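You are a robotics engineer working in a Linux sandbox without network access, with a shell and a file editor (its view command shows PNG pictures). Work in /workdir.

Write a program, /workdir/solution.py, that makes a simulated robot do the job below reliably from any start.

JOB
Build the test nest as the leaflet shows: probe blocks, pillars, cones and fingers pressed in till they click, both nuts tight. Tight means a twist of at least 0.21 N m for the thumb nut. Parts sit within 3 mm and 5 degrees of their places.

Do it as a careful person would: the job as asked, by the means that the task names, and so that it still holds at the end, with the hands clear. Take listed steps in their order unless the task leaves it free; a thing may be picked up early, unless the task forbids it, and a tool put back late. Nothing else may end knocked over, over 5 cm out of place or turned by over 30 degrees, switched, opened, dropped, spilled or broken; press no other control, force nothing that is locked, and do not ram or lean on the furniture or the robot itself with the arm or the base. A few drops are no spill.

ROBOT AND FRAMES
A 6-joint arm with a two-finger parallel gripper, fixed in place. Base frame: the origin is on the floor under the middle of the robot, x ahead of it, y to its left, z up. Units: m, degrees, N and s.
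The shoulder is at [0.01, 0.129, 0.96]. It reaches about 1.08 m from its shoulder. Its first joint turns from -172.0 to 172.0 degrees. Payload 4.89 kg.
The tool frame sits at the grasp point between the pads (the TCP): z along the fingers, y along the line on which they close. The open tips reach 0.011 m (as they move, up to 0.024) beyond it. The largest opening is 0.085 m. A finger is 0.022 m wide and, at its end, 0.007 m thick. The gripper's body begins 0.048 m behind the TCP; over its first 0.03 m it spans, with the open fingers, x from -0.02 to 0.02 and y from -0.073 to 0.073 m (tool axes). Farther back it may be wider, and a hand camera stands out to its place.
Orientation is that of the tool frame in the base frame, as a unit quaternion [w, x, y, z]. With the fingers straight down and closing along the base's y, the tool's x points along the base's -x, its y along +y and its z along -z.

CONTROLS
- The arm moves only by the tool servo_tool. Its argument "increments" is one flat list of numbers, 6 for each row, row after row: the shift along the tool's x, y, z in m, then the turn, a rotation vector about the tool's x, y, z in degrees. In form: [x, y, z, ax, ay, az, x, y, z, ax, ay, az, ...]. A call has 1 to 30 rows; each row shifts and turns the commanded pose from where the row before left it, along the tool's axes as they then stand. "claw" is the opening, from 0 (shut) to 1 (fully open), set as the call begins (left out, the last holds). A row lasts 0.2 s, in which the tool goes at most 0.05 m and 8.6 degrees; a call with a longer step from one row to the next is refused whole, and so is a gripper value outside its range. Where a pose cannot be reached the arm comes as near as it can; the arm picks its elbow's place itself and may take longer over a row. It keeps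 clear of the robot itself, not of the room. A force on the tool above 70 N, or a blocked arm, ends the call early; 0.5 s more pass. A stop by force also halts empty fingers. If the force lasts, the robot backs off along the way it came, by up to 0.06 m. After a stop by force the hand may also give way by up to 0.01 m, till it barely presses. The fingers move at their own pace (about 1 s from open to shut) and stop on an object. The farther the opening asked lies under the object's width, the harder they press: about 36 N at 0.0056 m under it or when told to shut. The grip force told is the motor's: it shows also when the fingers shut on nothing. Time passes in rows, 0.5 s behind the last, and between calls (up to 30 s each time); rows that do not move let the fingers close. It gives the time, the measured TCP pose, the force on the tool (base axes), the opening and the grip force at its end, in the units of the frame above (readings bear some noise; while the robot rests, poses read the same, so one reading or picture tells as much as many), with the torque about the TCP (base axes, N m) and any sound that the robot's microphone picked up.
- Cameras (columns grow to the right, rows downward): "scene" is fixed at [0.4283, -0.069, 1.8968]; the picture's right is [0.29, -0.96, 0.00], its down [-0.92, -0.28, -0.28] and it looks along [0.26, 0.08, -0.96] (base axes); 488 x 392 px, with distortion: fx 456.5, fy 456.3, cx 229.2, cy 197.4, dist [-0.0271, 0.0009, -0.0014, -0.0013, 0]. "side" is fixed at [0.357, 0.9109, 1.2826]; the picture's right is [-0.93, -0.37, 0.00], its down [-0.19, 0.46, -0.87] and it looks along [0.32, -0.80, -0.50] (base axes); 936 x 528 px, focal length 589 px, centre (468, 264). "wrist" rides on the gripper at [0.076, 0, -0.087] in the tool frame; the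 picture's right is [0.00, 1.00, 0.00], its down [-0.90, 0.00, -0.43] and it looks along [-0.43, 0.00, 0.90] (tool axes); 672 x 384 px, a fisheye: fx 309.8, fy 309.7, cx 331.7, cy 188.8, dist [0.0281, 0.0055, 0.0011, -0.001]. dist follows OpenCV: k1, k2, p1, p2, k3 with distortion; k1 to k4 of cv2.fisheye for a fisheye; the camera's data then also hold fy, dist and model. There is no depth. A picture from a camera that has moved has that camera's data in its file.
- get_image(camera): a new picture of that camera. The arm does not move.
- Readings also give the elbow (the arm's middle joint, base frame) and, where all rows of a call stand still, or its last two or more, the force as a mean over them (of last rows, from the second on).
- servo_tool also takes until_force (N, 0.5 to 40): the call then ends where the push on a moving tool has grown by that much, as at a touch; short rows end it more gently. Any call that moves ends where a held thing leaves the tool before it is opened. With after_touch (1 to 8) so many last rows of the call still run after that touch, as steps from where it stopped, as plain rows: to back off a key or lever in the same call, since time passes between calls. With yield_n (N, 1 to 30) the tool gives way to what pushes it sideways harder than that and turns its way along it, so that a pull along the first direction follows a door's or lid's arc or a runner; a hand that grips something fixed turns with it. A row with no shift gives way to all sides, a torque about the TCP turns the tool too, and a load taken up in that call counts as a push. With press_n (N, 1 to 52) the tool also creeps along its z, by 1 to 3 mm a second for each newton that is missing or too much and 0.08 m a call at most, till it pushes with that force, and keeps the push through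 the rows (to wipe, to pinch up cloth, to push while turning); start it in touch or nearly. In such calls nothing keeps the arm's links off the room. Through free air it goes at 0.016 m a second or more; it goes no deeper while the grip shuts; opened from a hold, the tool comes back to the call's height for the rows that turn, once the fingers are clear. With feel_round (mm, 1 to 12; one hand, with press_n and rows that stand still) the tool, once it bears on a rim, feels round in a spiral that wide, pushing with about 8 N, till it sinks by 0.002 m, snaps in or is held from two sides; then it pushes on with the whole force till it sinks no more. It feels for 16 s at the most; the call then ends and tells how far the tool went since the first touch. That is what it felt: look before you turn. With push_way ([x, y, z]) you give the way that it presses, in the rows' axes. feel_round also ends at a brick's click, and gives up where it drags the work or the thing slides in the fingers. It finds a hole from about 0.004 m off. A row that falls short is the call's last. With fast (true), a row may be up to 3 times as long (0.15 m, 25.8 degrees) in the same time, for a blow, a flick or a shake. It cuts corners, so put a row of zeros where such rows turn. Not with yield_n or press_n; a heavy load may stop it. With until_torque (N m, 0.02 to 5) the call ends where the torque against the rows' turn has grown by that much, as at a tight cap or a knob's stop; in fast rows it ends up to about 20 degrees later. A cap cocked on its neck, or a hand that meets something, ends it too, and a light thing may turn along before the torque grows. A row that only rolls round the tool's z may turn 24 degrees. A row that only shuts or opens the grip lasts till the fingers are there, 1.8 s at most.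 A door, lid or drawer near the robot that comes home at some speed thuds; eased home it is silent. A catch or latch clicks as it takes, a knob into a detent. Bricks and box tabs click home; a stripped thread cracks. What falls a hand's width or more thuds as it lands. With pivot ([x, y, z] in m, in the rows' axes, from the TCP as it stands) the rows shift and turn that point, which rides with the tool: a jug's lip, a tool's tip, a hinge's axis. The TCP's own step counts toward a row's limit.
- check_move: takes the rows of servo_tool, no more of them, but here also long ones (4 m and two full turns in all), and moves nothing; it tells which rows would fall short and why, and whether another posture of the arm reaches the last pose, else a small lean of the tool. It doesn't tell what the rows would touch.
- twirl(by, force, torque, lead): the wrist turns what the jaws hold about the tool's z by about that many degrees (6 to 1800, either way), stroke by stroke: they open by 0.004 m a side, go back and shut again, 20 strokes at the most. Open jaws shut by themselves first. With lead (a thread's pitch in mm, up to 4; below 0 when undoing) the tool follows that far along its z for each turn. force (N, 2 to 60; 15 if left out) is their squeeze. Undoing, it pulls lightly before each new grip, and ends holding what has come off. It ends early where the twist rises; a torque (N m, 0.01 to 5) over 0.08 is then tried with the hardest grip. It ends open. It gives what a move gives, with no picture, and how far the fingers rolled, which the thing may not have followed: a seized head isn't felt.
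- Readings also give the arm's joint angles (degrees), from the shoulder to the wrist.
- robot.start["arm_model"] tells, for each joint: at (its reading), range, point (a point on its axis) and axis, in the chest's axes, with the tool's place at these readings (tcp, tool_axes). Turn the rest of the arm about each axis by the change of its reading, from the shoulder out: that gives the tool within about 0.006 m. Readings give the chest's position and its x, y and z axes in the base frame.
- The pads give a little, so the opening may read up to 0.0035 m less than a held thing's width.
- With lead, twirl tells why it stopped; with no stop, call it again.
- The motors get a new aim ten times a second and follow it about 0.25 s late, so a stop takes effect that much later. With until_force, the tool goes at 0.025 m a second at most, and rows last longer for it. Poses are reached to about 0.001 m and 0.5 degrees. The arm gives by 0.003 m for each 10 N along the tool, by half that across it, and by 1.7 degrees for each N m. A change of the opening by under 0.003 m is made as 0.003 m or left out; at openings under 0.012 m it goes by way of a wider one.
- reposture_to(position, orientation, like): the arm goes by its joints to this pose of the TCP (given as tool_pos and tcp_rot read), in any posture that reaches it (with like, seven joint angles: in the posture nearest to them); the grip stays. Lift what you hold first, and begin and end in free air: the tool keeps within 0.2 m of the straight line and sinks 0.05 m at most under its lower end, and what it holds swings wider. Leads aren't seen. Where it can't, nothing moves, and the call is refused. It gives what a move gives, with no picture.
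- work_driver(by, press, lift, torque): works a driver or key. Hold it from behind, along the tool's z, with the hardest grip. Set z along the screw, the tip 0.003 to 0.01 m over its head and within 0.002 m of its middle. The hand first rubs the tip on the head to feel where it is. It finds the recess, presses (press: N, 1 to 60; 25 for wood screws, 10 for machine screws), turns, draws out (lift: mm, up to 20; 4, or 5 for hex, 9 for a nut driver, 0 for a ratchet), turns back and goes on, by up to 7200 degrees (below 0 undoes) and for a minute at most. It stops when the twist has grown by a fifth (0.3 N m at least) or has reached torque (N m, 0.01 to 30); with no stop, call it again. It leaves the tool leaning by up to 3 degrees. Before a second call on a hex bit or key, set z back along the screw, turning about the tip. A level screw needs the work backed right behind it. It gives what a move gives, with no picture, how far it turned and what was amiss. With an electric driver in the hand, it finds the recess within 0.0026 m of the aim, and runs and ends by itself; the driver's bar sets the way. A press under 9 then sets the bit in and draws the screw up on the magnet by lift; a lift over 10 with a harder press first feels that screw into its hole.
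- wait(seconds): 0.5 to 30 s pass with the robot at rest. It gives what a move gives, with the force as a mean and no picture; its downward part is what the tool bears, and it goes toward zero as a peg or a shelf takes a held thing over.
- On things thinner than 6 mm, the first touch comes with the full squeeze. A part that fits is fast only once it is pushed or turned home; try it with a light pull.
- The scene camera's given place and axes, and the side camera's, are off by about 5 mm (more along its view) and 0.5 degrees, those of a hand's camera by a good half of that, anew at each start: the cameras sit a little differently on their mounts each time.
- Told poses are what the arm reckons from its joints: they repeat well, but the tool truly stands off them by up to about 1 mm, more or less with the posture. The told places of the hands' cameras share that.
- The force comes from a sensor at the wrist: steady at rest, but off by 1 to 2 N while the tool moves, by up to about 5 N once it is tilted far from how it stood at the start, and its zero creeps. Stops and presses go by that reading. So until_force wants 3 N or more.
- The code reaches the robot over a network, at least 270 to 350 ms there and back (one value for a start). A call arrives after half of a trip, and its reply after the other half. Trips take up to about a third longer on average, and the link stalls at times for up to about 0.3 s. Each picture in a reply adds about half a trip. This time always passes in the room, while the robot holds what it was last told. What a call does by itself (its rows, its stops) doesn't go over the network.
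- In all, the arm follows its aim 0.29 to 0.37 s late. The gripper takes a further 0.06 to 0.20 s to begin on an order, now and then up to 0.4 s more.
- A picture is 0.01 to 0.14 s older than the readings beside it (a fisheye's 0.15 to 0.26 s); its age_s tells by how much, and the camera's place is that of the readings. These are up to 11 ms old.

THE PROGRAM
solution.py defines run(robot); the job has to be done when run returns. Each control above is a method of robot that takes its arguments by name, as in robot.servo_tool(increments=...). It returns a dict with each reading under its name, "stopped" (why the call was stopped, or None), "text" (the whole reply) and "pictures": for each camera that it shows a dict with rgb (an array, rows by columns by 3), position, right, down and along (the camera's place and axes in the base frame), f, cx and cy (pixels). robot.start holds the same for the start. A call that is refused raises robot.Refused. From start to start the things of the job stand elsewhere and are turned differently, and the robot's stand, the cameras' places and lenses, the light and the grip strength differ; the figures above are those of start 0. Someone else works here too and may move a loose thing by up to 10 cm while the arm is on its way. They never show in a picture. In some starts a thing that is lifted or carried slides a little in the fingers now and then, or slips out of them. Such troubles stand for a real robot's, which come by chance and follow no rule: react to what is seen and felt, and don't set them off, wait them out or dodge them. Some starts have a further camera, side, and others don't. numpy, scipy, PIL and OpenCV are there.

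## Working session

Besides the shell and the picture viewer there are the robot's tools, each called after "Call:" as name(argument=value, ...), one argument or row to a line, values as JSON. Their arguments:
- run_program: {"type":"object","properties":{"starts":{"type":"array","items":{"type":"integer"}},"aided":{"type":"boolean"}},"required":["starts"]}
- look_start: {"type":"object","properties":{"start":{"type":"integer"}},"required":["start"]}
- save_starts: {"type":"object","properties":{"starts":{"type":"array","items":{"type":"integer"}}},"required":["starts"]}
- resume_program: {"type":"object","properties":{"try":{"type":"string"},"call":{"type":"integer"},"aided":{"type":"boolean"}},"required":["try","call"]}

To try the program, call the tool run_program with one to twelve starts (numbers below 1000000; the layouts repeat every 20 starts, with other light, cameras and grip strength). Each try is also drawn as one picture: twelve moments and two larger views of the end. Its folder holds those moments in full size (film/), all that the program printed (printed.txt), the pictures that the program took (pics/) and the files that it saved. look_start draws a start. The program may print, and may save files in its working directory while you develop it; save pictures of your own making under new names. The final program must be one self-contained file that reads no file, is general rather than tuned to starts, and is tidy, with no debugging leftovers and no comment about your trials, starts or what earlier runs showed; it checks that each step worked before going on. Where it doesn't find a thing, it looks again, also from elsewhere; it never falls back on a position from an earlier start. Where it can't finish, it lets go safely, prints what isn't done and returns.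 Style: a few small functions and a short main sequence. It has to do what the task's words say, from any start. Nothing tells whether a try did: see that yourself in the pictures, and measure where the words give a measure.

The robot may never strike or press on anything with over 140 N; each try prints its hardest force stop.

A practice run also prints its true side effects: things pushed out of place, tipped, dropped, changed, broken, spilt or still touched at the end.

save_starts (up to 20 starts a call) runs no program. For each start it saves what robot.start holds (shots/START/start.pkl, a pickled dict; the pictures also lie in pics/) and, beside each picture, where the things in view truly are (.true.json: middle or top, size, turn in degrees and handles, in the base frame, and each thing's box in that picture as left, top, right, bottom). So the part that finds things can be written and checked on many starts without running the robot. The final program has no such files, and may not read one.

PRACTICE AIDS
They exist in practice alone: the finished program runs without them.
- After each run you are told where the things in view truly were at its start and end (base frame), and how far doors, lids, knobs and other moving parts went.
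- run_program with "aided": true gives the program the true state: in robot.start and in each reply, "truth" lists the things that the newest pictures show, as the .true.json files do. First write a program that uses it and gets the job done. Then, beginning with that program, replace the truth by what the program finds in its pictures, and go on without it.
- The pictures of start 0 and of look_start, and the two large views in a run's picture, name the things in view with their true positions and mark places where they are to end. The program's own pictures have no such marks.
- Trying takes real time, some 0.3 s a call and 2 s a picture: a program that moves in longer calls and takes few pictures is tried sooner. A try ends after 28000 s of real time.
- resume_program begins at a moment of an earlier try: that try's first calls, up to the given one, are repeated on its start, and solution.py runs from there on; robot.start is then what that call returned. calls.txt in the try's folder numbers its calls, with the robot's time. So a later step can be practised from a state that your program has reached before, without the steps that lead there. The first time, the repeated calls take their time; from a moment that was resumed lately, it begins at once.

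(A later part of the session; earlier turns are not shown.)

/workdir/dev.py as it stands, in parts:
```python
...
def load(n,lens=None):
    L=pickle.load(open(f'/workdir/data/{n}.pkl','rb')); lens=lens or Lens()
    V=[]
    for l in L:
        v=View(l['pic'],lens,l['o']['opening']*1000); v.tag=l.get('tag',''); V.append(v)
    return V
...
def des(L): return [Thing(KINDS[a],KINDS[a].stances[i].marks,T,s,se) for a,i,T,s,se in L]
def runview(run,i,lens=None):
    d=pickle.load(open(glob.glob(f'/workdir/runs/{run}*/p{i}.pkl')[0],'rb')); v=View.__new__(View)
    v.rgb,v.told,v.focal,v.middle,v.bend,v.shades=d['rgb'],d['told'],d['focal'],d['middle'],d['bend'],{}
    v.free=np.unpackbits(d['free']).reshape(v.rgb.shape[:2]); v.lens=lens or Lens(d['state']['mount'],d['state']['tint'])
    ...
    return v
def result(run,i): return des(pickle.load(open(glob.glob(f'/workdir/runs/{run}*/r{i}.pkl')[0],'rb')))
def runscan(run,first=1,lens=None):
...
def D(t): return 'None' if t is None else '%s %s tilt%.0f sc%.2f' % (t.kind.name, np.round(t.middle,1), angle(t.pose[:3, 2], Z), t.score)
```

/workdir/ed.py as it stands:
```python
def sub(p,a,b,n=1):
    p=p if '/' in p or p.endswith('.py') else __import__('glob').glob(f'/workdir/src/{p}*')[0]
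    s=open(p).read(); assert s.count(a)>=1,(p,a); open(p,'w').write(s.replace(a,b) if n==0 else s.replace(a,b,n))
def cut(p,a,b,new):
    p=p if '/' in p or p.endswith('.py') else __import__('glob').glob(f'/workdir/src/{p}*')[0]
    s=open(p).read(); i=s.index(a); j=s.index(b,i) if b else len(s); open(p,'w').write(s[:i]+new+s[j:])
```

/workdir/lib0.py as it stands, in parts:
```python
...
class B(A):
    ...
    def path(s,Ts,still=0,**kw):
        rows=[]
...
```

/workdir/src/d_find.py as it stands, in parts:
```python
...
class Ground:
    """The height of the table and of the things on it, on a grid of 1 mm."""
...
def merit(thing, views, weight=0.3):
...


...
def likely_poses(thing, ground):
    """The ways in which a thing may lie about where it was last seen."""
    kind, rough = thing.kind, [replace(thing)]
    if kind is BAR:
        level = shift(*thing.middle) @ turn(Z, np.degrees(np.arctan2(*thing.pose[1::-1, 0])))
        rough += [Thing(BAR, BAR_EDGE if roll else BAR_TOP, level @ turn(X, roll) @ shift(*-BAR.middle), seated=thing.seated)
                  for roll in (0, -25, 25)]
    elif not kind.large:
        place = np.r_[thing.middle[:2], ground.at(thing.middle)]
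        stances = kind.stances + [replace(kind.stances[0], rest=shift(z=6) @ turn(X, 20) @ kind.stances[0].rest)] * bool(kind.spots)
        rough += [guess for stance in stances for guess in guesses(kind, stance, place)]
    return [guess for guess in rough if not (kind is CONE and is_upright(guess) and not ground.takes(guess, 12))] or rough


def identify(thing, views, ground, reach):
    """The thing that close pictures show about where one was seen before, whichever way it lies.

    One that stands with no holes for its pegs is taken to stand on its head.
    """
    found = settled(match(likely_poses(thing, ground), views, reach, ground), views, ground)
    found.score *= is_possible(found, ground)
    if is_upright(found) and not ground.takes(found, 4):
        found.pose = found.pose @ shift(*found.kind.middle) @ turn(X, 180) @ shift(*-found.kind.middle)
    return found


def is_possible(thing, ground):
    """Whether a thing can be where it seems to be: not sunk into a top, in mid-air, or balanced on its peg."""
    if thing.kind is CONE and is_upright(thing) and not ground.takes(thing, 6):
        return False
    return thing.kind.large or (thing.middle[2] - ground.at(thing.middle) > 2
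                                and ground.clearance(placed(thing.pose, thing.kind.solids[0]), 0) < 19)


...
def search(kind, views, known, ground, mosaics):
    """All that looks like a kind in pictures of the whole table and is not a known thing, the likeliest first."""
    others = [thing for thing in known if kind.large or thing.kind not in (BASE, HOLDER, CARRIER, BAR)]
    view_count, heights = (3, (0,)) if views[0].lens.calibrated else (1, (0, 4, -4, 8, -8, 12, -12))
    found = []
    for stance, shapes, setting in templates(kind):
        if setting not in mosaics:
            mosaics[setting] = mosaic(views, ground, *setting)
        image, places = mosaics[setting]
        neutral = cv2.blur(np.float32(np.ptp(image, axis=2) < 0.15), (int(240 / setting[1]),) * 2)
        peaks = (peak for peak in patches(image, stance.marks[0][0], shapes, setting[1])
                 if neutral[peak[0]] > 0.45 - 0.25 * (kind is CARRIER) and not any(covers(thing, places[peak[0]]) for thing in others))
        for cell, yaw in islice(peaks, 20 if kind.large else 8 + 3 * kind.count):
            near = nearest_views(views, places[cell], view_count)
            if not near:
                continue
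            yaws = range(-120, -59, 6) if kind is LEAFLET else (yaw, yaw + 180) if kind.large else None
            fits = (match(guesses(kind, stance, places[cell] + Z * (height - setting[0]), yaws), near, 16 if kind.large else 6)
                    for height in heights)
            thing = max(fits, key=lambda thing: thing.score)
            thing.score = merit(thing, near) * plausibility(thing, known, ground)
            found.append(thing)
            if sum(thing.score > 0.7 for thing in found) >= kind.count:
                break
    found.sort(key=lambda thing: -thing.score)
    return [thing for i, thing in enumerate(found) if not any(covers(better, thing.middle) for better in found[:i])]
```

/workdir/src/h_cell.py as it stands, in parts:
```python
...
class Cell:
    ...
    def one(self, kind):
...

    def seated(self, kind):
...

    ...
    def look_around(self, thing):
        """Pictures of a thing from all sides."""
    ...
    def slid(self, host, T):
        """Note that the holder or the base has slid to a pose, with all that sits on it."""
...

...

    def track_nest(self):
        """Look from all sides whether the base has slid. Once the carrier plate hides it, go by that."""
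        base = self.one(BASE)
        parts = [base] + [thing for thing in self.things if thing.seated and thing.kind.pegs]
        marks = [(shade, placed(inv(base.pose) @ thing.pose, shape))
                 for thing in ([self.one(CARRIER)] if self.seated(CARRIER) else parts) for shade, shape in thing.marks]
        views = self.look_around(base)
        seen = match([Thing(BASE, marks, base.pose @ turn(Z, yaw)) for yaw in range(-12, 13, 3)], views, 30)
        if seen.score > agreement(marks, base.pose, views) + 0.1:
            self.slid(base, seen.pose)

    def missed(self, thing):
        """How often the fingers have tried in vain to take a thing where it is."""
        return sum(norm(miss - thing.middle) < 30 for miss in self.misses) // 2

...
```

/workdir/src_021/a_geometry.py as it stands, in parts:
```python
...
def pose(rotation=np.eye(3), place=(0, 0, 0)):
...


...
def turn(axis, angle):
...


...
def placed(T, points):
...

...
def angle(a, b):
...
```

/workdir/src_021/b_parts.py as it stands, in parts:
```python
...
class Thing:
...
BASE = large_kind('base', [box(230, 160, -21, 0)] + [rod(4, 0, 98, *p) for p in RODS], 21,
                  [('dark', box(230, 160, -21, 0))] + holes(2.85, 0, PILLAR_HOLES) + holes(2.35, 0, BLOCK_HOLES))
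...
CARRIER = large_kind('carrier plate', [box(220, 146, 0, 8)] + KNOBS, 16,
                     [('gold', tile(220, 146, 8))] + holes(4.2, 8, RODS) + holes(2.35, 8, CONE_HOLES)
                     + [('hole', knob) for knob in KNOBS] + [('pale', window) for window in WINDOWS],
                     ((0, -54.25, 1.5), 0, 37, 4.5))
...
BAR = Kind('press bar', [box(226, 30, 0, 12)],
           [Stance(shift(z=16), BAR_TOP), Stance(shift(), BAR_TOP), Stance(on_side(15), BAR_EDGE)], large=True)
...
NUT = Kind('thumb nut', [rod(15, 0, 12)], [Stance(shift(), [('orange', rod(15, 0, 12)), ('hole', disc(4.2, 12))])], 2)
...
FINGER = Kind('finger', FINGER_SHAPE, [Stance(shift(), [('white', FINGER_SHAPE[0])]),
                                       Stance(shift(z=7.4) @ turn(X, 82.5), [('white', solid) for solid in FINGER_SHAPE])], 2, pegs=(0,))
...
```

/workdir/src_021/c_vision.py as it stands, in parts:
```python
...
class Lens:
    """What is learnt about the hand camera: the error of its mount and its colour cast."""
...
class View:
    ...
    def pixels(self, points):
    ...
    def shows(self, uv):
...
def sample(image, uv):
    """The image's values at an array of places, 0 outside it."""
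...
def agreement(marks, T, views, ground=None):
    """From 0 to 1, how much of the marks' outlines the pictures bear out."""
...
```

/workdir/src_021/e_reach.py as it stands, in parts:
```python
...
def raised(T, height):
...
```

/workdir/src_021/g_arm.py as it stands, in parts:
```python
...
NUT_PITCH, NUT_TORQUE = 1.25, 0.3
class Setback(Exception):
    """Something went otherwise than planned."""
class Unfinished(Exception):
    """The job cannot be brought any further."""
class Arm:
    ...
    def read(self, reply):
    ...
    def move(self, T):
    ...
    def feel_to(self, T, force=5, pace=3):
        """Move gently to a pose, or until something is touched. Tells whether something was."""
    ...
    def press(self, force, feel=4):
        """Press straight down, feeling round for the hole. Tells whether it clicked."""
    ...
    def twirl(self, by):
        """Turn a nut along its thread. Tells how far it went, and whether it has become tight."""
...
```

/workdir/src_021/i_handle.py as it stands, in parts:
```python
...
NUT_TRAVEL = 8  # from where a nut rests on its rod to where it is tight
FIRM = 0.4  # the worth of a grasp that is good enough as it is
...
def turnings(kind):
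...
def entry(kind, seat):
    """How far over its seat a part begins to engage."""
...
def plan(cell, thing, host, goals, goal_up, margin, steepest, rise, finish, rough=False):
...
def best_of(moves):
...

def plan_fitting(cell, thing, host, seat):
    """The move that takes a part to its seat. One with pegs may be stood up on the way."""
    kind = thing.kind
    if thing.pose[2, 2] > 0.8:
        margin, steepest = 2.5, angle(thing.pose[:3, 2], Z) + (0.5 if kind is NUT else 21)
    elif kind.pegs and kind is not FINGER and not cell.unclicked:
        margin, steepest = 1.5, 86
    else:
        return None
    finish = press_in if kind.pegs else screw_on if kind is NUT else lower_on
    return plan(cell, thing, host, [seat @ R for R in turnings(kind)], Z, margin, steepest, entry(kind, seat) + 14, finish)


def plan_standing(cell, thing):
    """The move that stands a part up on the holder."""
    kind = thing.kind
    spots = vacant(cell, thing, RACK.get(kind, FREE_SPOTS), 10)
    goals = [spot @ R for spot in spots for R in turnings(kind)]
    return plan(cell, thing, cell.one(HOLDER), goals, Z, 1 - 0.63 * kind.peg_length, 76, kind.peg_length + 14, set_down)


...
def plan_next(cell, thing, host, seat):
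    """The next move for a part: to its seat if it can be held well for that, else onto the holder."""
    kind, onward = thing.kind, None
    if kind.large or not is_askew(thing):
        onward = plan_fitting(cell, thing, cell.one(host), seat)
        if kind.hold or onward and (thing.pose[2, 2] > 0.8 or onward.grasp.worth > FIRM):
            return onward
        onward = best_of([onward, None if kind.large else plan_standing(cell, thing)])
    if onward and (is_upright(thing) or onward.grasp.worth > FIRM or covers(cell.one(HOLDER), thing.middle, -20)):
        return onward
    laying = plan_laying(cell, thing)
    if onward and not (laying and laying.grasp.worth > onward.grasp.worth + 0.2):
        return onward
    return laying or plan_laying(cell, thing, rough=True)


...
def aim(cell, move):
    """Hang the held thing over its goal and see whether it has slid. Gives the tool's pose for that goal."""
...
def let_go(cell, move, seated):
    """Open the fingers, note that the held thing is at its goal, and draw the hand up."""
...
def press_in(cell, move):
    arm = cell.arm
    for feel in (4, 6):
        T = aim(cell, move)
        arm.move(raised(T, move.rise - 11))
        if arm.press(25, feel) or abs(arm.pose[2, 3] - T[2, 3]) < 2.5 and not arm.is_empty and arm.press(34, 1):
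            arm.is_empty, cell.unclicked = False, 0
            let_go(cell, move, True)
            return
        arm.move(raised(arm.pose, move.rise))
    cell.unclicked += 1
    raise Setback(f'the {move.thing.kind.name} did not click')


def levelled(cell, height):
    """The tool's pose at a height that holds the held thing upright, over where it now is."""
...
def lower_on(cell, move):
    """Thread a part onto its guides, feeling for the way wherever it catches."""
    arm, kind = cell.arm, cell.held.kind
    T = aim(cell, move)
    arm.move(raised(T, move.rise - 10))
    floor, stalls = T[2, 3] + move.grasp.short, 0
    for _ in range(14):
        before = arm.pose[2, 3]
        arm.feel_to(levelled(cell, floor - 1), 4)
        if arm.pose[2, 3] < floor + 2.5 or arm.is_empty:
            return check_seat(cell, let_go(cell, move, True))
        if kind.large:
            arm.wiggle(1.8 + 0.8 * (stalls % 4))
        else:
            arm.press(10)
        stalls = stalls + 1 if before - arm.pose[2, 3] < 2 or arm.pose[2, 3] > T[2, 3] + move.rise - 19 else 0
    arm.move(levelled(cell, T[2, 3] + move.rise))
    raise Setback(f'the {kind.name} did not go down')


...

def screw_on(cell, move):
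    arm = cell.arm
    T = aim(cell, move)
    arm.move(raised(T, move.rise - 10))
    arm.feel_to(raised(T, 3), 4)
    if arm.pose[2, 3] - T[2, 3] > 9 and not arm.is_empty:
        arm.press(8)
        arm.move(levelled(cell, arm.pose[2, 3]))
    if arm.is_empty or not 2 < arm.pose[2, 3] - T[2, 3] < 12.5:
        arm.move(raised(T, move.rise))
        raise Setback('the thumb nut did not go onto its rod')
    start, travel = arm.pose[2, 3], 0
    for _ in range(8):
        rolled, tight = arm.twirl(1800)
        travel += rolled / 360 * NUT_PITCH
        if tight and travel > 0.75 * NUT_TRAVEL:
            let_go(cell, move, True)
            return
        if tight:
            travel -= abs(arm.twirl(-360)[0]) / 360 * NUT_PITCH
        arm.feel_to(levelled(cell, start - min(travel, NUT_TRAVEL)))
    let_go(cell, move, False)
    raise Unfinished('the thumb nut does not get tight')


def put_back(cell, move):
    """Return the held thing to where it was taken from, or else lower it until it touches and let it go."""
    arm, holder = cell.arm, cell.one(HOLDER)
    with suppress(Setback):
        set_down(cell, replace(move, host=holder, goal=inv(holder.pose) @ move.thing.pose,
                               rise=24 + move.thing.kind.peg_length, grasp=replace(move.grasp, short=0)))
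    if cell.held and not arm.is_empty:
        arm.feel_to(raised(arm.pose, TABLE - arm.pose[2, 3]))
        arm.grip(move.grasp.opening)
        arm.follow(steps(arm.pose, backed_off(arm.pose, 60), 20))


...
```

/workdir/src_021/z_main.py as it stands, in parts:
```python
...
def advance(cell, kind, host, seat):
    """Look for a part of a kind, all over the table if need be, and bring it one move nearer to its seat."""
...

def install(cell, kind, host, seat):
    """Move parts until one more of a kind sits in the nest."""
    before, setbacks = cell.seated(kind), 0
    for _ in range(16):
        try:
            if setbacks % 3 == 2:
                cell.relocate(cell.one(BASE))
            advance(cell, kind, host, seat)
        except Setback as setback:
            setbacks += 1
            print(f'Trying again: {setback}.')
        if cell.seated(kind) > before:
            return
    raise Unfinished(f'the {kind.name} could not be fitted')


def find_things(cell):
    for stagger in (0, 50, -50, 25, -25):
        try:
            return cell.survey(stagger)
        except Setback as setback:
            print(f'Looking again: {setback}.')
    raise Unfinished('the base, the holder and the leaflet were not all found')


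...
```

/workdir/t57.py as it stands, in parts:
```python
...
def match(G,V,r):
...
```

View /workdir/v/a.jpg

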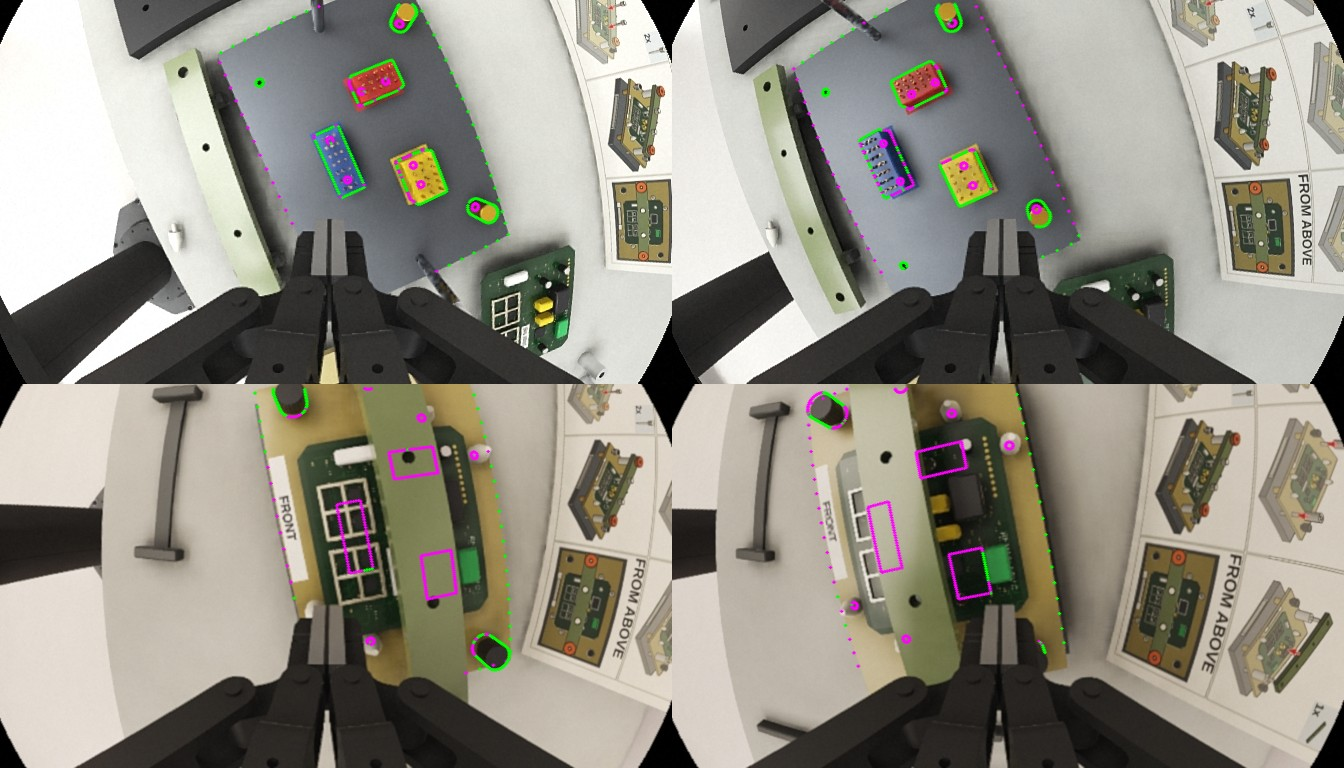

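```bash
cd /workdir && python - <<'EOF'
from ed import *
cut('h_','    def track_nest(self):','    def missed(','''    def track_nest(self):
        """Look from all sides whether the base has slid. Once the carrier plate hides it, go by that."""
        base = self.one(BASE)
        shown = [self.one(CARRIER)] if self.seated(CARRIER) else [base] + [t for t in self.things if t.seated and t.kind.pegs]
        marks = [(shade, placed(inv(base.pose) @ thing.pose, shape)) for thing in shown for shade, shape in thing.marks]
        views = self.look_around(shown[0])
        seen = views and match([Thing(BASE, marks, base.pose @ turn(Z, yaw)) for yaw in range(-12, 13, 3)], views, 30)
        if seen and seen.score > max(0.2, 1.2 * agreement(marks, base.pose, views)):
            self.slid(base, seen.pose)

''')
cut('z_','def install(','def find_things','''def install(cell, kind, host, seat):
    """Move parts until one more of a kind sits in the nest."""
    before, in_doubt = cell.seated(kind), kind in (CARRIER, BAR, NUT, FINGER)
    for _ in range(16):
        try:
            if in_doubt:
                cell.track_nest()
            advance(cell, kind, host, seat)
            in_doubt = False
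        except Setback as setback:
            print(f'Trying again: {setback}.')
            in_doubt = True
        if cell.seated(kind) > before:
            return
    raise Unfinished(f'the {kind.name} could not be fitted')


''')
cut('i_','def plan_fitting(','def plan_standing','''def plan_fitting(cell, thing, host, seat):
    """The move that takes an upright part to its seat."""
    kind = thing.kind
    if thing.pose[2, 2] < 0.8:
        return None
    steepest = angle(thing.pose[:3, 2], Z) + (0.5 if kind is NUT else 21)
    finish = press_in if kind.pegs else screw_on if kind is NUT else lower_on
    return plan(cell, thing, host, [seat @ R for R in turnings(kind)], Z, 2.5, steepest, entry(kind, seat) + 14, finish)


''')
sub('i_','''    """The next move for a part: to its seat if it can be held well for that, else onto the holder."""''','''    """The next move for a part: to its seat if it stands upright, else onto the holder."""''')
sub('i_','''        if kind.hold or onward and (thing.pose[2, 2] > 0.8 or onward.grasp.worth > FIRM):
            return onward
        onward = best_of([onward, None if kind.large else plan_standing(cell, thing)])
''','''        if kind.hold or onward:
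            return onward
        onward = None if kind.large else plan_standing(cell, thing)
''')
sub('i_',"arm.is_empty, cell.unclicked = False, 0","arm.is_empty = False")
sub('i_',"    cell.unclicked += 1\n","")
sub('i_',"if arm.pose[2, 3] < floor + 2.5 or arm.is_empty:","if arm.pose[2, 3] < floor + 2.5 + move.grasp.short / 2 or arm.is_empty:")
EOF
python lo.py 02 thumb | head -70
```

```text
60 g[ 0.1 -0.4 0.3] [-0.2 1.5 -0.5 -0.3 -0. 0. ] sc0.39>0.73 : f(0,-0,13) P(-0,-1,8) f(-0,-2,5) f(-1,-1,4) f(-0,-2,2) f(-1,-1,2) f(-0,-1,1) OPEN
60 g[-0.2 0.1 -0.9] [ 0.3 -0.5 1.4 0.2 0. 0. ] sc0.24>0.53 : f(-0,-0,7) f(0,-1,4) f(0,-0,4) f(0,-1,3) f(-1,0,1) f(0,-1,0) OPEN
62 g[0. 0. 0.2] [ 0. -0.9 1.4 0.2 0. 0. ] sc0.19>0.64 : f(0,-0,7) f(0,1,6) f(-0,1,4) f(-0,1,2) f(-0,1,1) f(-1,1,1) OPEN
62 g[0. 0.4 0.3] [ 1.7 -0.3 0. 0. 0.3 -0. ] sc0.20>0.76 : f(-1,0,7) f(-1,-0,5) f(-1,0,3) f(-1,0,2) f(-1,1,0) f(-1,0,0) OPEN
63 g[-0.1 -0.4 0.3] [ 0.3 0.9 0.9 -0.3 0.1 0. ] sc0.26>0.58 : f(-1,1,8) f(-0,1,4) f(0,1,4) f(0,1,2) f(0,1,1) f(0,2,1) OPEN
63 g[-0.3 0.2 -0.7] [ 0.6 0.5 0.8 -0.2 0.2 -0. ] sc0.31>0.56 : f(-0,0,13) P(-3,0,7) f(-2,0,3) f(-2,0,4) f(-3,-0,1) f(-2,0,0) f(-2,0,-0) f(-3,0,-1) f(-3,0,-1) OPEN
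64 g[-0.3 0.3 0.1] [ 1.4 0.6 -1.9 -0.3 0.4 -0. ] sc0.66>0.80 : f(-0,1,9) f(0,1,6) f(-0,1,5) f(-1,0,3) f(-1,0,2) f(-1,0,1) OPEN
64 g[ 0.3 -0.7 -0.5] [ 0.2 -1.7 -0.6 0.3 0. -0. ] sc0.36>0.81 : f(0,-0,8) f(0,0,5) f(0,0,4) f(-0,1,2) f(-0,1,2) f(-1,0,1) OPEN
65 g[0. 0.5 0. ] [ 1.4 0.4 -0.3 -0.1 0.4 -0. ] sc0.36>0.76 : f(-0,0,8) f(1,1,4) f(1,1,4) f(1,0,0) f(1,0,0) f(1,1,0) OPEN
65 g[0.4 0. 0.4] [ 1.9 0.5 -0.7 -0.1 0.6 -0. ] sc0.29>0.76 : f(-0,-0,8) f(0,-0,5) f(-0,-0,3) f(0,-1,2) f(0,-1,0) f(0,-1,0) f(0,-1,0) f(0,-1,0) OPEN
68 g[ 0. -0.5 0.2] [ 1.8 -0.8 0.9 0.2 0.3 -0. ] sc0.10>0.68 : f(-0,-1,8) f(0,-1,5) f(-1,-1,4) f(-0,-1,1) f(-0,-1,1) f(-0,-1,1) OPEN
68 g[0. 0.1 0.5] [ 0.9 1.3 0.2 -0.1 0.1 0. ] sc0.23>0.68 : f(0,-0,12) P(0,-1,6) f(-1,-2,3) f(-1,-2,2) f(-1,-1,-0) f(-1,-1,-0) f(-0,-1,-2) f(-0,-1,-1) f(-0,-1,-2) OPEN
70 g[ 0.1 -0.1 0.4] [-0.1 -0.3 1.2 0. 0. -0. ] sc0.32>0.51 : f(0,0,13) P(-0,1,7) f(-1,2,5) f(-1,2,4) f(-1,2,3) f(-1,2,1) f(-2,2,0) OPEN
70 g[-0.3 0.4 0.2] [ 0.3 0. 1.7 -0. 0. 0. ] sc0.24>0.39 : f(0,0,13) P(-1,1,7) f(-1,1,3) f(-1,1,3) f(-2,1,-0) f(-2,1,-0) f(-1,1,-1) OPEN
71 g[-0.1 -0.3 -0.9] [ 0.6 -0.5 0.4 0.1 0.2 -0. ] sc0.36>0.57 : f(0,1,8) f(-1,2,6) f(-2,2,5) f(-1,2,2) f(-0,2,1) f(-1,2,-0) OPEN
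71 g[ 0.4 -0.3 -0.3] [ 0.4 0.8 1. -0.1 0.1 0. ] sc0.22>0.47 : f(0,-0,14) P(-2,1,8) f(-1,1,5) f(-1,1,4) f(-1,1,1) f(-1,1,1) f(-1,1,-0) OPEN
76 g[ 0. 0.1 -0.7] [ 0. 0.7 -0.4 -0.2 0.1 -0. ] sc0.58>0.67 : f(1,0,8) f(-1,-1,6) f(-1,-1,4) f(-0,-1,3) f(-0,-1,1) f(-0,-1,0) OPEN
76 g[-0.1 -0.6 -0.9] [ 0.3 -0.6 1.5 0.1 0. -0. ] sc0.17>0.54 : f(0,-0,14) P(-1,-1,8) f(-0,-2,5) f(0,-1,4) f(-0,-2,2) f(-0,-1,1) f(-0,-1,0) f(-0,-1,0) f(-0,-2,-0) OPEN
77 g[-0.9 0.6 0.2] [ 0.8 1.1 -0.5 -0.3 0.2 0. ] sc0.45>0.75 : f(0,1,8) f(2,1,6) f(0,1,5) f(1,2,2) f(2,2,2) f(2,2,0) OPEN
77 g[ 0.5 0.3 -0.2] [ 0. -0.3 0.7 0. 0. 0. ] sc0.41>0.49 : f(1,-0,13) P(2,1,7) f(2,0,3) f(2,1,3) f(2,1,1) f(2,1,-0) f(2,0,-1) OPEN
78 g[ 0.1 0.1 -0.4] [-0.1 0.5 1. -0.2 0.1 0. ] sc0.31>0.61 : f(-0,0,8) f(-0,1,4) f(-0,1,3) f(-0,0,2) f(-1,1,0) f(0,1,-1) OPEN
78 g[0.5 0. 0.4] [ 0.4 -0.8 -0.9 0.3 0.3 0. ] sc0.57>0.71 : f(0,-0,14) P(0,0,9) f(0,0,7) f(0,0,4) f(-0,0,2) f(-0,0,2) f(0,0,1) f(0,0,1) f(0,0,1) OPEN
79 g[-0.6 -0.2 0.4] [ 0.3 0.4 1.2 -0.1 0.1 0. ] sc0.23>0.50 : f(0,-0,8) f(1,0,4) f(2,-0,4) f(1,0,2) f(1,1,1) f(1,1,0) OPEN
79 g[0. 0.1 0.5] [ 0.2 0.4 0.6 -0.1 0.1 0. ] sc0.37>0.59 : f(-0,1,14) P(1,-0,8) f(1,-0,4) f(2,-0,3) f(1,-1,1) f(1,-1,1) f(1,-0,-0) OPEN
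80 g[ 0.6 -0.2 -0.7] [ 0.3 -1.6 0.2 0.5 0.1 0. ] sc0.18>0.67 : f(0,0,8) f(-1,1,5) f(-1,1,4) f(-1,1,2) f(-1,1,0) f(0,1,-0) OPEN
80 g[ 0.5 0.5 -1.2] [ 1.4 0.2 0.3 -0.1 0.4 0. ] sc0.21>0.66 : f(1,-1,14) P(-1,2,7) f(-2,2,5) f(-2,2,4) f(-2,2,2) f(-2,2,1) f(-2,1,0) OPEN
81 g[-0.2 0.2 0.1] [ 0.2 -1.7 -0.5 0.3 0. 0. ] sc0.37>0.79 : f(-0,-0,7) f(1,-2,7) f(1,-2,4) f(0,-2,0) f(0,-2,0) f(0,-2,-2) OPEN
81 g[ 0.5 -0.2 0.1] [ 0.2 -0.5 1. 0.1 -0. 0. ] sc0.32>0.57 : f(-0,-0,7) f(1,-1,4) f(1,-1,4) f(0,-0,2) f(1,-1,0) f(0,-0,-1) OPEN
86 g[0.3 0. 0.5] [ 2.1 0.4 -0.4 -0.1 0.4 0. ] sc0.28>0.76 : f(0,1,8) f(-2,0,4) f(-2,0,4) f(-1,0,2) f(-0,0,1) f(-1,1,0) OPEN
86 g[-0.5 -1.2 -0.3] [ 2.1 0.6 -0.7 -0.1 0.5 0. ] sc0.27>0.78 : f(-1,-0,8) f(-1,0,6) f(-1,-0,3) f(-1,-0,1) f(-1,-0,1) f(-1,-0,-1) OPEN
87 g[-0.1 0. 0.6] [ 0.5 0.3 1.9 -0. 0.1 0. ] sc0.19>0.45 : f(0,-0,8) f(-0,-1,5) f(-0,-0,4) f(-0,-1,1) f(-0,-1,1) f(-1,-1,1) OPEN
87 g[-0.3 0. 0.5] [ 0.5 1.4 0.1 -0.2 0.1 0. ] sc0.29>0.62 : f(0,-1,10) P(-0,-1,7) f(-1,-2,4) f(-1,-2,3) f(-1,-1,2) f(-1,-2,-1) f(-1,-2,-1) OPEN
89 g[0.3 0. 0. ] [ 0.9 0.5 -1.1 -0.1 0.2 -0. ] sc0.72>0.82 : f(0,-0,8) f(-1,-0,5) f(-2,-0,4) f(-1,-0,2) f(-1,-0,1) f(-2,0,-1) OPEN
89 g[ 0.6 0. -0.4] [ 1.2 -0.1 0.7 0.1 0.2 -0. ] sc0.27>0.67 : f(-0,-1,7) f(-0,-1,4) f(-0,-1,3) f(-1,-1,1) f(-1,-1,0) f(-1,-1,-0) f(-1,-1,-2) f(-1,-1,-1) OPEN
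91 g[ 0.2 -0.2 -0.2] [ 0. 0.1 0.4 -0. 0. 0. ] sc0.43>0.44 : f(0,-0,8) f(0,0,6) f(-1,-0,4) f(0,-1,1) f(-0,-1,1) f(0,-0,0) OPEN
91 g[-1. -0.2 0. ] [-0. 0.1 -0.2 -0.1 0. -0. ] sc0.43>0.45 : f(0,-0,13) P(1,-0,7) f(-1,-1,4) f(-1,-1,4) f(-1,-1,0) f(-1,-1,1) f(-1,-2,-0) OPEN
92 g[-0.4 0.5 0.3] [ 0. 0.2 -2. 0. -0. 0. ] sc0.20>0.25 : f(-0,-0,12) P(-2,1,-1) f(-30,-371,-107) OPEN
92 g[-0.5 -0.4 -0.4] [-0. 0.3 -2.7 0. 0. -0. ] sc0.25>0.25 : f(0,-0,13) P(-0,-0,13) f(-25,-380,-107) OPEN
92 g[-0.5 0.1 0.1] [-0. 0.3 -2.6 0. 0. 0. ] sc0.24>0.25 : f(-0,-0,13) P(2,4,12) f(9,-11,22) f(10,-11,21) f(10,-11,21) f(10,-11,20) f(10,-11,21) f(10,-11,20) f(9,-11,18) f(9,-11,13) f(9,-11,13) f(9,-10,13) f(9,-10,13) f(9,-10,13) f(9,-10,13) f(9,-10,13) f(9,-10,13) f(9,-11,13) OPEN
92 g[ 0.1 0.1 -0.6] [ 0.1 0.3 2.7 0.1 0. -0. ] sc0.31>0.58 : f(-0,-0,16) P(-0,-1,16) f(8,-26,3) OPEN
92 g[0.6 0. 0.2] [ 0.1 -0.9 -2.9 0. 0. 0. ] sc0.32>0.37 : f(0,-0,14) P(-3,10,-2) f(8,-26,6) OPEN
92 g[-0.3 -0.2 -0.1] [ 0.3 0.2 2.3 0.1 0. -0. ] sc0.34>0.57 : f(1,0,14) P(-1,5,5) f(3,5,5) f(3,5,4) f(4,-4,5) f(5,-5,3) f(4,-5,3) f(4,-5,3) f(4,-5,4) f(5,-5,1) f(4,-4,1) f(4,-4,-0) f(4,-5,0) f(4,-5,-1) f(3,-4,-1)
93 g[-0.4 0.6 -0.7] [ 0.6 -0.8 0.4 0.3 0.2 0. ] sc0.36>0.74 : f(0,0,7) f(2,-1,3) f(2,-1,3) f(2,-1,1) f(2,-1,1) f(2,-1,0) OPEN
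93 g[ 0.3 -0.7 0.4] [ 1.4 0.1 -0.7 -0. 0.6 -0. ] sc0.43>0.74 : f(-0,-1,8) f(1,-1,6) f(1,-1,4) f(0,-1,1) f(0,-1,1) f(1,-2,0) f(1,-2,0) f(2,-2,0) OPEN
94 g[ 0.5 -0.3 0.9] [ 0.5 0.4 1.6 -0.2 0.1 -0. ] sc0.22>0.62 : f(0,0,14) P(-2,1,8) f(-1,0,5) f(-1,0,3) f(-1,0,2) f(-1,0,1) f(-1,0,-0) OPEN
94 g[0.6 0. 0.4] [ 1.2 1. 0.2 -0.3 0.3 -0. ] sc0.26>0.71 : f(0,1,12) P(-0,1,7) f(0,1,4) f(0,1,4) f(0,1,1) f(0,1,0) f(0,1,-2) OPEN
95 g[-0.2 0.6 0.6] [-0.2 -1.4 -0.9 0.5 -0. -0. ] sc0.55>0.75 : f(0,0,7) f(-0,0,7) f(0,-1,4) f(1,0,2) f(1,0,0) f(1,0,-2) OPEN
95 g[-0.7 0. -0.4] [ 1.3 0. -0.3 -0. 0.7 -0. ] sc0.35>0.70 : f(0,-0,8) f(2,-0,6) f(2,-0,5) f(2,-0,2) f(2,-0,1) f(2,-1,-1) f(2,-0,0) f(2,-0,-1) OPEN
```

```bash
cd /workdir && cat > t58.py <<'EOF'
exec(open('dev.py').read())
# colour of the bar's top in all results
import os
rows=[]
for d in sorted(glob.glob('runs/01[5-9]_*')+glob.glob('runs/02[01]_*')):
    run=d.split('/')[1]
    import re
    if not os.path.exists(d+'/out.txt'): continue
    for m in re.finditer(r'inspect p(\d+) press bar.*-> press bar',open(d+'/out.txt').read()):
        i=int(m.group(1))
        try: t=result(run,i)[0]; V=[runview(run,j) for j in (i-1,i)]
        except Exception: continue
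        P=placed(t.pose,[(x,y,12) for x in np.arange(-105,106,7) for y in (-9,9)]); o=[]
        for v in V:
            uv=v.pixels(P); c=sample(v.rgb,uv[v.shows(uv)])/v.lens.tint
            if len(c): r,g,b=np.median(c,0); o.append('%3.0f %3.0f %3.0f (g-r)/g %.2f (g-b)/g %.2f'%(r,g,b,(g-r)/g,(g-b)/g))
        print(run,i,D(t),*o,sep=' | ')
EOF
python t58.py | awk 'NR%3==0 || /start93/' | cut -c1-190 | head -70
```

```text
015_start39 | 227 | press bar [ 405.7 -104.9  745.6] tilt0 sc0.91 | 123 133 101 (g-r)/g 0.08 (g-b)/g 0.24 | 144 156 114 (g-r)/g 0.08 (g-b)/g 0.27
015_start42 | 335 | press bar [781.4 -34.  838.8] tilt1 sc0.59 | 179 189 148 (g-r)/g 0.05 (g-b)/g 0.22 | 164 177 132 (g-r)/g 0.07 (g-b)/g 0.25
017_start46 | 143 | press bar [485.9  87.  761.6] tilt0 sc0.85 | 124 137  99 (g-r)/g 0.09 (g-b)/g 0.28 | 161 170 142 (g-r)/g 0.05 (g-b)/g 0.16
017_start47 | 149 | press bar [655.2 -21.4 839.3] tilt0 sc0.54 | 152 165 120 (g-r)/g 0.08 (g-b)/g 0.27 | 176 190 149 (g-r)/g 0.07 (g-b)/g 0.22
017_start52 | 125 | press bar [546.9  96.3 761.1] tilt1 sc0.90 | 125 138 101 (g-r)/g 0.09 (g-b)/g 0.27 | 149 162 125 (g-r)/g 0.08 (g-b)/g 0.23
017_start53 | 178 | press bar [696.8 -86.8 839.2] tilt0 sc0.51 | 123 133  93 (g-r)/g 0.08 (g-b)/g 0.30 | 137 146 113 (g-r)/g 0.06 (g-b)/g 0.23
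017_start54 | 129 | press bar [779.7  45.8 839.3] tilt0 sc0.58 | 143 157 113 (g-r)/g 0.08 (g-b)/g 0.28 | 146 158 121 (g-r)/g 0.07 (g-b)/g 0.23
017_start55 | 134 | press bar [655.9  79.9 839.3] tilt2 sc0.55 | 125 136 105 (g-r)/g 0.09 (g-b)/g 0.23 | 114 126  92 (g-r)/g 0.09 (g-b)/g 0.27
017_start58 | 122 | press bar [614.6  78.8 839.3] tilt2 sc0.53 | 121 133  94 (g-r)/g 0.09 (g-b)/g 0.29 | 120 129  99 (g-r)/g 0.07 (g-b)/g 0.23
020_start62 | 119 | press bar [560.   -7.5 745.4] tilt1 sc0.90 | 113 125  88 (g-r)/g 0.10 (g-b)/g 0.30 | 129 141 108 (g-r)/g 0.09 (g-b)/g 0.24
020_start63 | 174 | press bar [745.2  82.2 839.2] tilt0 sc0.58 | 129 140 100 (g-r)/g 0.08 (g-b)/g 0.28 | 156 167 128 (g-r)/g 0.07 (g-b)/g 0.23
020_start65 | 113 | press bar [538.  39. 755.] tilt5 sc0.90 | 126 141 103 (g-r)/g 0.11 (g-b)/g 0.26 | 138 154 118 (g-r)/g 0.10 (g-b)/g 0.23
020_start68 | 122 | press bar [588.6 123.5 838.9] tilt1 sc0.60 | 128 138 106 (g-r)/g 0.07 (g-b)/g 0.23 | 119 130  92 (g-r)/g 0.08 (g-b)/g 0.30
020_start71 | 150 | press bar [674.3 -77.4 761.7] tilt0 sc0.88 | 144 158 114 (g-r)/g 0.09 (g-b)/g 0.28 | 163 177 135 (g-r)/g 0.08 (g-b)/g 0.24
020_start76 | 116 | press bar [670.4 120.6 839.9] tilt1 sc0.59 | 107 118  84 (g-r)/g 0.09 (g-b)/g 0.29 | 132 144 107 (g-r)/g 0.08 (g-b)/g 0.26
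020_start78 | 114 | press bar [407.4  41.4 755. ] tilt90 sc0.80 | 126 137  99 (g-r)/g 0.08 (g-b)/g 0.28 |  98 103  84 (g-r)/g 0.05 (g-b)/g 0.19
020_start79 | 162 | press bar [ 405.8 -104.6  745.8] tilt0 sc0.92 | 135 146 108 (g-r)/g 0.07 (g-b)/g 0.26 | 153 165 121 (g-r)/g 0.07 (g-b)/g 0.26
021_start80 | 175 | press bar [769.4  57.2 840.2] tilt1 sc0.56 | 115 125  89 (g-r)/g 0.08 (g-b)/g 0.29 | 153 163 129 (g-r)/g 0.06 (g-b)/g 0.21
021_start86 | 156 | press bar [485.6  87.8 761.4] tilt1 sc0.83 | 148 163 115 (g-r)/g 0.09 (g-b)/g 0.29 | 180 191 158 (g-r)/g 0.06 (g-b)/g 0.17
021_start87 | 164 | press bar [655.7 -19.3 840.1] tilt2 sc0.58 | 140 151 117 (g-r)/g 0.07 (g-b)/g 0.22 | 150 164 120 (g-r)/g 0.08 (g-b)/g 0.27
021_start91 | 125 | press bar [672.9 -74.1 761.6] tilt1 sc0.91 | 125 136  97 (g-r)/g 0.08 (g-b)/g 0.29 | 149 161 120 (g-r)/g 0.07 (g-b)/g 0.25
021_start92 | 136 | press bar [734.9  60.  839.3] tilt1 sc0.55 | 141 150 111 (g-r)/g 0.06 (g-b)/g 0.26 | 122 132  90 (g-r)/g 0.08 (g-b)/g 0.32
021_start93 | 124 | press bar [502.5 765.3 734.1] tilt86 sc0.72 | 206 193  78 (g-r)/g -0.07 (g-b)/g 0.59 | 109 116 128 (g-r)/g 0.06 (g-b)/g -0.10
021_start93 | 124 | press bar [502.5 765.3 734.1] tilt86 sc0.72 | 206 193  78 (g-r)/g -0.07 (g-b)/g 0.59 | 109 116 128 (g-r)/g 0.06 (g-b)/g -0.10
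021_start93 | 130 | press bar [460.  754.5 745.3] tilt90 sc0.70 | 221 221 225 (g-r)/g 0.00 (g-b)/g -0.02 | 228 225 191 (g-r)/g -0.01 (g-b)/g 0.15
021_start93 | 130 | press bar [460.  754.5 745.3] tilt90 sc0.70 | 221 221 225 (g-r)/g 0.00 (g-b)/g -0.02 | 228 225 191 (g-r)/g -0.01 (g-b)/g 0.15
021_start93 | 140 | press bar [525.1 -96.2 755.6] tilt24 sc0.88 | 146 162 125 (g-r)/g 0.10 (g-b)/g 0.23 | 148 161 131 (g-r)/g 0.08 (g-b)/g 0.19
021_start93 | 140 | press bar [525.1 -96.2 755.6] tilt24 sc0.88 | 146 162 125 (g-r)/g 0.10 (g-b)/g 0.23 | 148 161 131 (g-r)/g 0.08 (g-b)/g 0.19
021_start93 | 143 | press bar [696.2 -85.4 839.5] tilt0 sc0.54 | 153 168 131 (g-r)/g 0.09 (g-b)/g 0.22 | 140 157 115 (g-r)/g 0.11 (g-b)/g 0.27
021_start94 | 113 | press bar [777.3  45.3 839.9] tilt4 sc0.59 | 128 140 100 (g-r)/g 0.08 (g-b)/g 0.28 | 151 162 124 (g-r)/g 0.07 (g-b)/g 0.23
```

```bash
cd /workdir && python - <<'EOF'
from ed import *
sub('d_',"""    found.score *= is_possible(found, ground)
""","""    found.score *= is_olive(found, views) if found.kind is BAR else is_possible(found, ground)
""")
sub('d_',"""def is_possible(thing""","""def is_olive(bar, views):
    \"\"\"Whether the pictures show the press bar's own colour along most of its length.\"\"\"
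    line, votes = bar.middle + np.arange(-105, 106, 5)[:, None] * bar.pose[:3, 0], []
    for view in views:
        uv = view.pixels(line)
        red, green, blue = (sample(view.rgb, uv) / view.lens.tint)[view.shows(uv)].T
        votes += list((green > 1.02 * red) & (green > 1.08 * blue))
    return sum(votes) > 0.4 * len(votes)


def is_possible(thing""")
sub('d_',"""            thing.score = merit(thing, near) * plausibility""","""            if kind is BAR:
                thing = identify(thing, near, ground, 8)
            thing.score = merit(thing, near) * plausibility""")
cut('i_','def screw_on(','def put_back','''def screw_on(cell, move):
    arm = cell.arm
    T = aim(cell, move)
    arm.move(raised(T, move.rise - 10))
    arm.feel_to(raised(T, 3), 4)
    for feel in (4, 6):
        if arm.pose[2, 3] - T[2, 3] > 9 + 1.5 * (feel > 4) and not arm.is_empty:
            arm.press(8, feel)
            arm.move(levelled(cell, arm.pose[2, 3]))
    if arm.is_empty or not 2 < arm.pose[2, 3] - T[2, 3] < 11:
        arm.move(raised(T, move.rise))
        raise Setback('the thumb nut did not go onto its rod')
    start, travel = arm.pose[2, 3], 0
    for _ in range(8):
        rolled, tight = arm.twirl(1800)
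        if arm.is_empty:
            raise Setback('the thumb nut has slipped out')
        travel += rolled / 360 * NUT_PITCH
        if tight and travel > 0.75 * NUT_TRAVEL:
            let_go(cell, move, True)
            return
        if tight:
            travel -= abs(arm.twirl(-360)[0]) / 360 * NUT_PITCH
        arm.feel_to(levelled(cell, start - min(travel, NUT_TRAVEL)))
    let_go(cell, move, False)
    raise Unfinished('the thumb nut does not get tight')


''')
EOF
python lg.py 021_start92 16 17 | grep -v "^ *$" | cut -c1-230 | sed -n 1,32p
```

```text
== 021_start92
STEP 16 thumb nut c631 t1445 real2316 cpu125
 inspect p138 thumb nut [ 851. -315.1 754.9] tilt2 yaw1 sc0.93 -> thumb nut [ 851.1 -314.7 754.8] tilt0 yaw-4 sc0.94
 move thumb nut screw_on goal [-97.6 0. 85. ] up1.0 w30 worth0.71 short0.0 spread5 pick tilt0 cam0.0 slant0 at [ 851.1 -314.7 774.4]
 - c640 t1468 n3 {claw: 0.0} p[ 851.6 -314.4 774.8] F[-0.8, 0.8, -0.2] o28.8 
 - c642 t1473 n30 p[ 835.3 -261.9 856.4] F[-0.6, 0.3, -0.9] o0.0 r 6: the held thing left the tool 
 inspect p142 thumb nut [ 813.5 -309.4 755.4] tilt0 yaw-0 sc0.78 -> thumb nut [ 813.9 -309.3 750.4] tilt0 yaw3 sc0.92
 inspect p142 thumb nut [ 835.3 -262.1 748. ] tilt0 yaw4 sc0.94 -> thumb nut [ 813.9 -309.3 750.4] tilt0 yaw3 sc0.92
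Trying again: the arm was stopped on its way: r 6: the held thing left the tool.
 inspect p144 thumb nut [ 813.9 -309.3 750.4] tilt0 yaw3 sc0.92 -> thumb nut [ 813.9 -309.4 750.6] tilt0 yaw1 sc0.89
 inspect p146 thumb nut [ 711.4 -286.6 746.5] tilt8 yaw1 sc0.89 -> thumb nut [ 710.8 -286.6 746.5] tilt0 yaw2 sc0.91
 move thumb nut screw_on goal [-97.6 0. 85. ] up1.0 w30 worth0.71 short0.0 spread5 pick tilt0 cam0.0 slant0 at [ 710.8 -286.6 766.1]
Trying again: the fingers shut to 0.0 mm on the thumb nut.
 inspect p150 thumb nut [ 813.9 -309.4 750.6] tilt0 yaw1 sc0.89 -> thumb nut [ 813.7 -309.3 750.8] tilt0 yaw1 sc0.91
 inspect p152 thumb nut [ 710.8 -286.6 746.5] tilt0 yaw2 sc0.91 -> None (thumb nut [ 713.9 -288.2 753. ] tilt0 yaw0 sc0.00)
 survey p170 mount [ 1.4 -0.3 5.3 -0.2 0.1 0.1]
 base [735.2 60.6 750.5] tilt0 yaw-75 sc0.73
 holder [656.1 359.6 747.5] tilt0 yaw-90 sc0.88
 leaflet [973. 165.1 871.4] tilt0 yaw-95 sc0.91
 red block [741.9 104. 771.5] tilt0 yaw15 sc1.00
 yellow block [765.4 33.7 771.5] tilt0 yaw-75 sc1.00
 blue block [708.2 53.2 771.5] tilt0 yaw105 sc1.00
 pillar [770.4 151.2 773.5] tilt0 yaw75 sc1.00
 pillar [811.8 0.8 773.5] tilt0 yaw-15 sc1.00
 pillar [658.5 120.4 773.5] tilt0 yaw15 sc1.00
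 pillar [700. -30. 773.5] tilt0 yaw-165 sc1.00
 carrier plate [735.2 60.6 790. ] tilt0 yaw-75 sc1.00
 cone [783.8 115.5 804. ] tilt0 yaw-75 sc1.00
 cone [745.8 135.1 804. ] tilt0 yaw-75 sc1.00
 cone [686.5 5.7 804. ] tilt0 yaw15 sc1.00
 cone [724.6 -13.9 804. ] tilt0 yaw-45 sc1.00
 board [735.2 60.6 794.8] tilt0 yaw-75 sc1.00
```

```bash
cd /workdir && cat > t59.py <<'EOF'
exec(open('dev.py').read())
import re
R=sorted(glob.glob("runs/02[01]_*"))[int(sys.argv[1])::2]
for d in R:
    run=d.split('/')[1]
    f=sorted(glob.glob(d+'/state0.pkl'))
    if not f: continue
    st=pickle.load(open(f[0],'rb'))[0]; K=des(st['things']); txt=open(d+'/out.txt').read()
    n=int(re.search(r'survey p(\d+)',txt).group(1))
    S=runscan(run,n-25,Lens(st['mount'],st['tint'],True)); t0=time.time()
    F=search(BAR,S,[t for t in K if t.kind.large and t.kind is not BAR],Ground([]),{})
    print(run,'%.0fs'%(time.time()-t0),'was',[D(t)[10:] for t in K if t.kind is BAR],'now',[D(t)[10:] for t in F[:2] if t.score>.1],flush=True)
EOF
export OMP_NUM_THREADS=1; (timeout 550 python t59.py 0 > o0.txt 2>&1 &  timeout 550 python t59.py 1 > o1.txt 2>&1; wait); sort o0.txt o1.txt
```

```text
020_start60 4s was ['[636.8  62.3 761.4] tilt0 sc0.83'] now ['[636.8  62.4 761.5] tilt0 sc0.88']
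020_start62 4s was ['[559.7  -7.2 744.8] tilt1 sc0.80'] now ['[559.7  -7.2 744.8] tilt1 sc0.80']
020_start63 4s was ['[614.3 102.5 761.3] tilt1 sc0.84'] now ['[614.2 102.6 761.3] tilt0 sc0.88']
020_start64 4s was ['[500.6 -69.9 761.8] tilt1 sc0.85'] now ['[500.9 -69.9 762.2] tilt5 sc0.88']
020_start65 3s was ['[537.9  39.4 754. ] tilt4 sc0.74'] now ['[538.   39.4 754.2] tilt5 sc0.80']
020_start68 4s was ['[442.3 171.2 760.6] tilt1 sc0.91'] now ['[442.5 171.3 760.8] tilt2 sc0.92']
020_start70 3s was ['[451.1 128.4 759.9] tilt0 sc0.90'] now ['[451.1 128.5 760.7] tilt1 sc0.91']
020_start71 4s was ['[674.4 -77.  760.8] tilt4 sc0.80'] now ['[674.4 -77.1 760.6] tilt0 sc0.85']
020_start76 3s was ['[500.6 131.4 760.6] tilt3 sc0.82'] now ['[500.8 131.5 760.9] tilt5 sc0.88']
020_start77 3s was ['[644.6   5.  761.3] tilt1 sc0.83'] now ['[644.8   4.9 761.5] tilt0 sc0.87']
020_start78 21s was ['[406.   43.5 758. ] tilt98 sc0.66'] now ['[406.6  42.9 761.4] tilt98 sc0.67', '[ 763.3 -605.6  753.8] tilt77 sc0.38']
020_start79 6s was ['[ 405.3 -104.1  746. ] tilt2 sc0.66'] now ['[ 406.1 -104.2  746.2] tilt0 sc0.71']
021_start80 4s was ['[637.   61.1 761.2] tilt2 sc0.82'] now ['[637.2  61.3 761.7] tilt0 sc0.86']
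021_start81 3s was ['[495.  126.6 761. ] tilt2 sc0.84'] now ['[495.1 126.6 761.1] tilt4 sc0.89']
021_start83 3s was ['[614.4 102.2 761.3] tilt1 sc0.81'] now ['[614.4 102.2 761.2] tilt1 sc0.87']
021_start86 3s was ['[415.  204.8 754.7] tilt92 sc0.74'] now ['[485.4  87.5 761.2] tilt3 sc0.85']
021_start87 3s was ['[417.4 766.3 754.4] tilt92 sc0.82'] now ['[500.7 -19.1 761.5] tilt5 sc0.85']
021_start89 3s was ['[546.6   9.5 756.3] tilt7 sc0.71'] now ['[546.6   9.6 756.7] tilt8 sc0.81']
021_start91 3s was ['[672.9 -73.9 761.4] tilt3 sc0.82'] now ['[673.  -74.  761.4] tilt2 sc0.88']
021_start92 4s was ['[547.1  97.4 760.9] tilt2 sc0.70'] now ['[547.1  97.5 761. ] tilt2 sc0.79']
021_start93 4s was ['[427.7 438.6 757. ] tilt104 sc0.47'] now ['[533.8 -97.1 759.4] tilt29 sc0.87']
021_start94 3s was ['[636.2  52.4 761.4] tilt2 sc0.85'] now ['[636.2  52.4 761.2] tilt1 sc0.90']
021_start95 3s was ['[441.9 113.1 744.8] tilt0 sc0.90'] now ['[441.8 113.2 744.7] tilt0 sc0.90']
```

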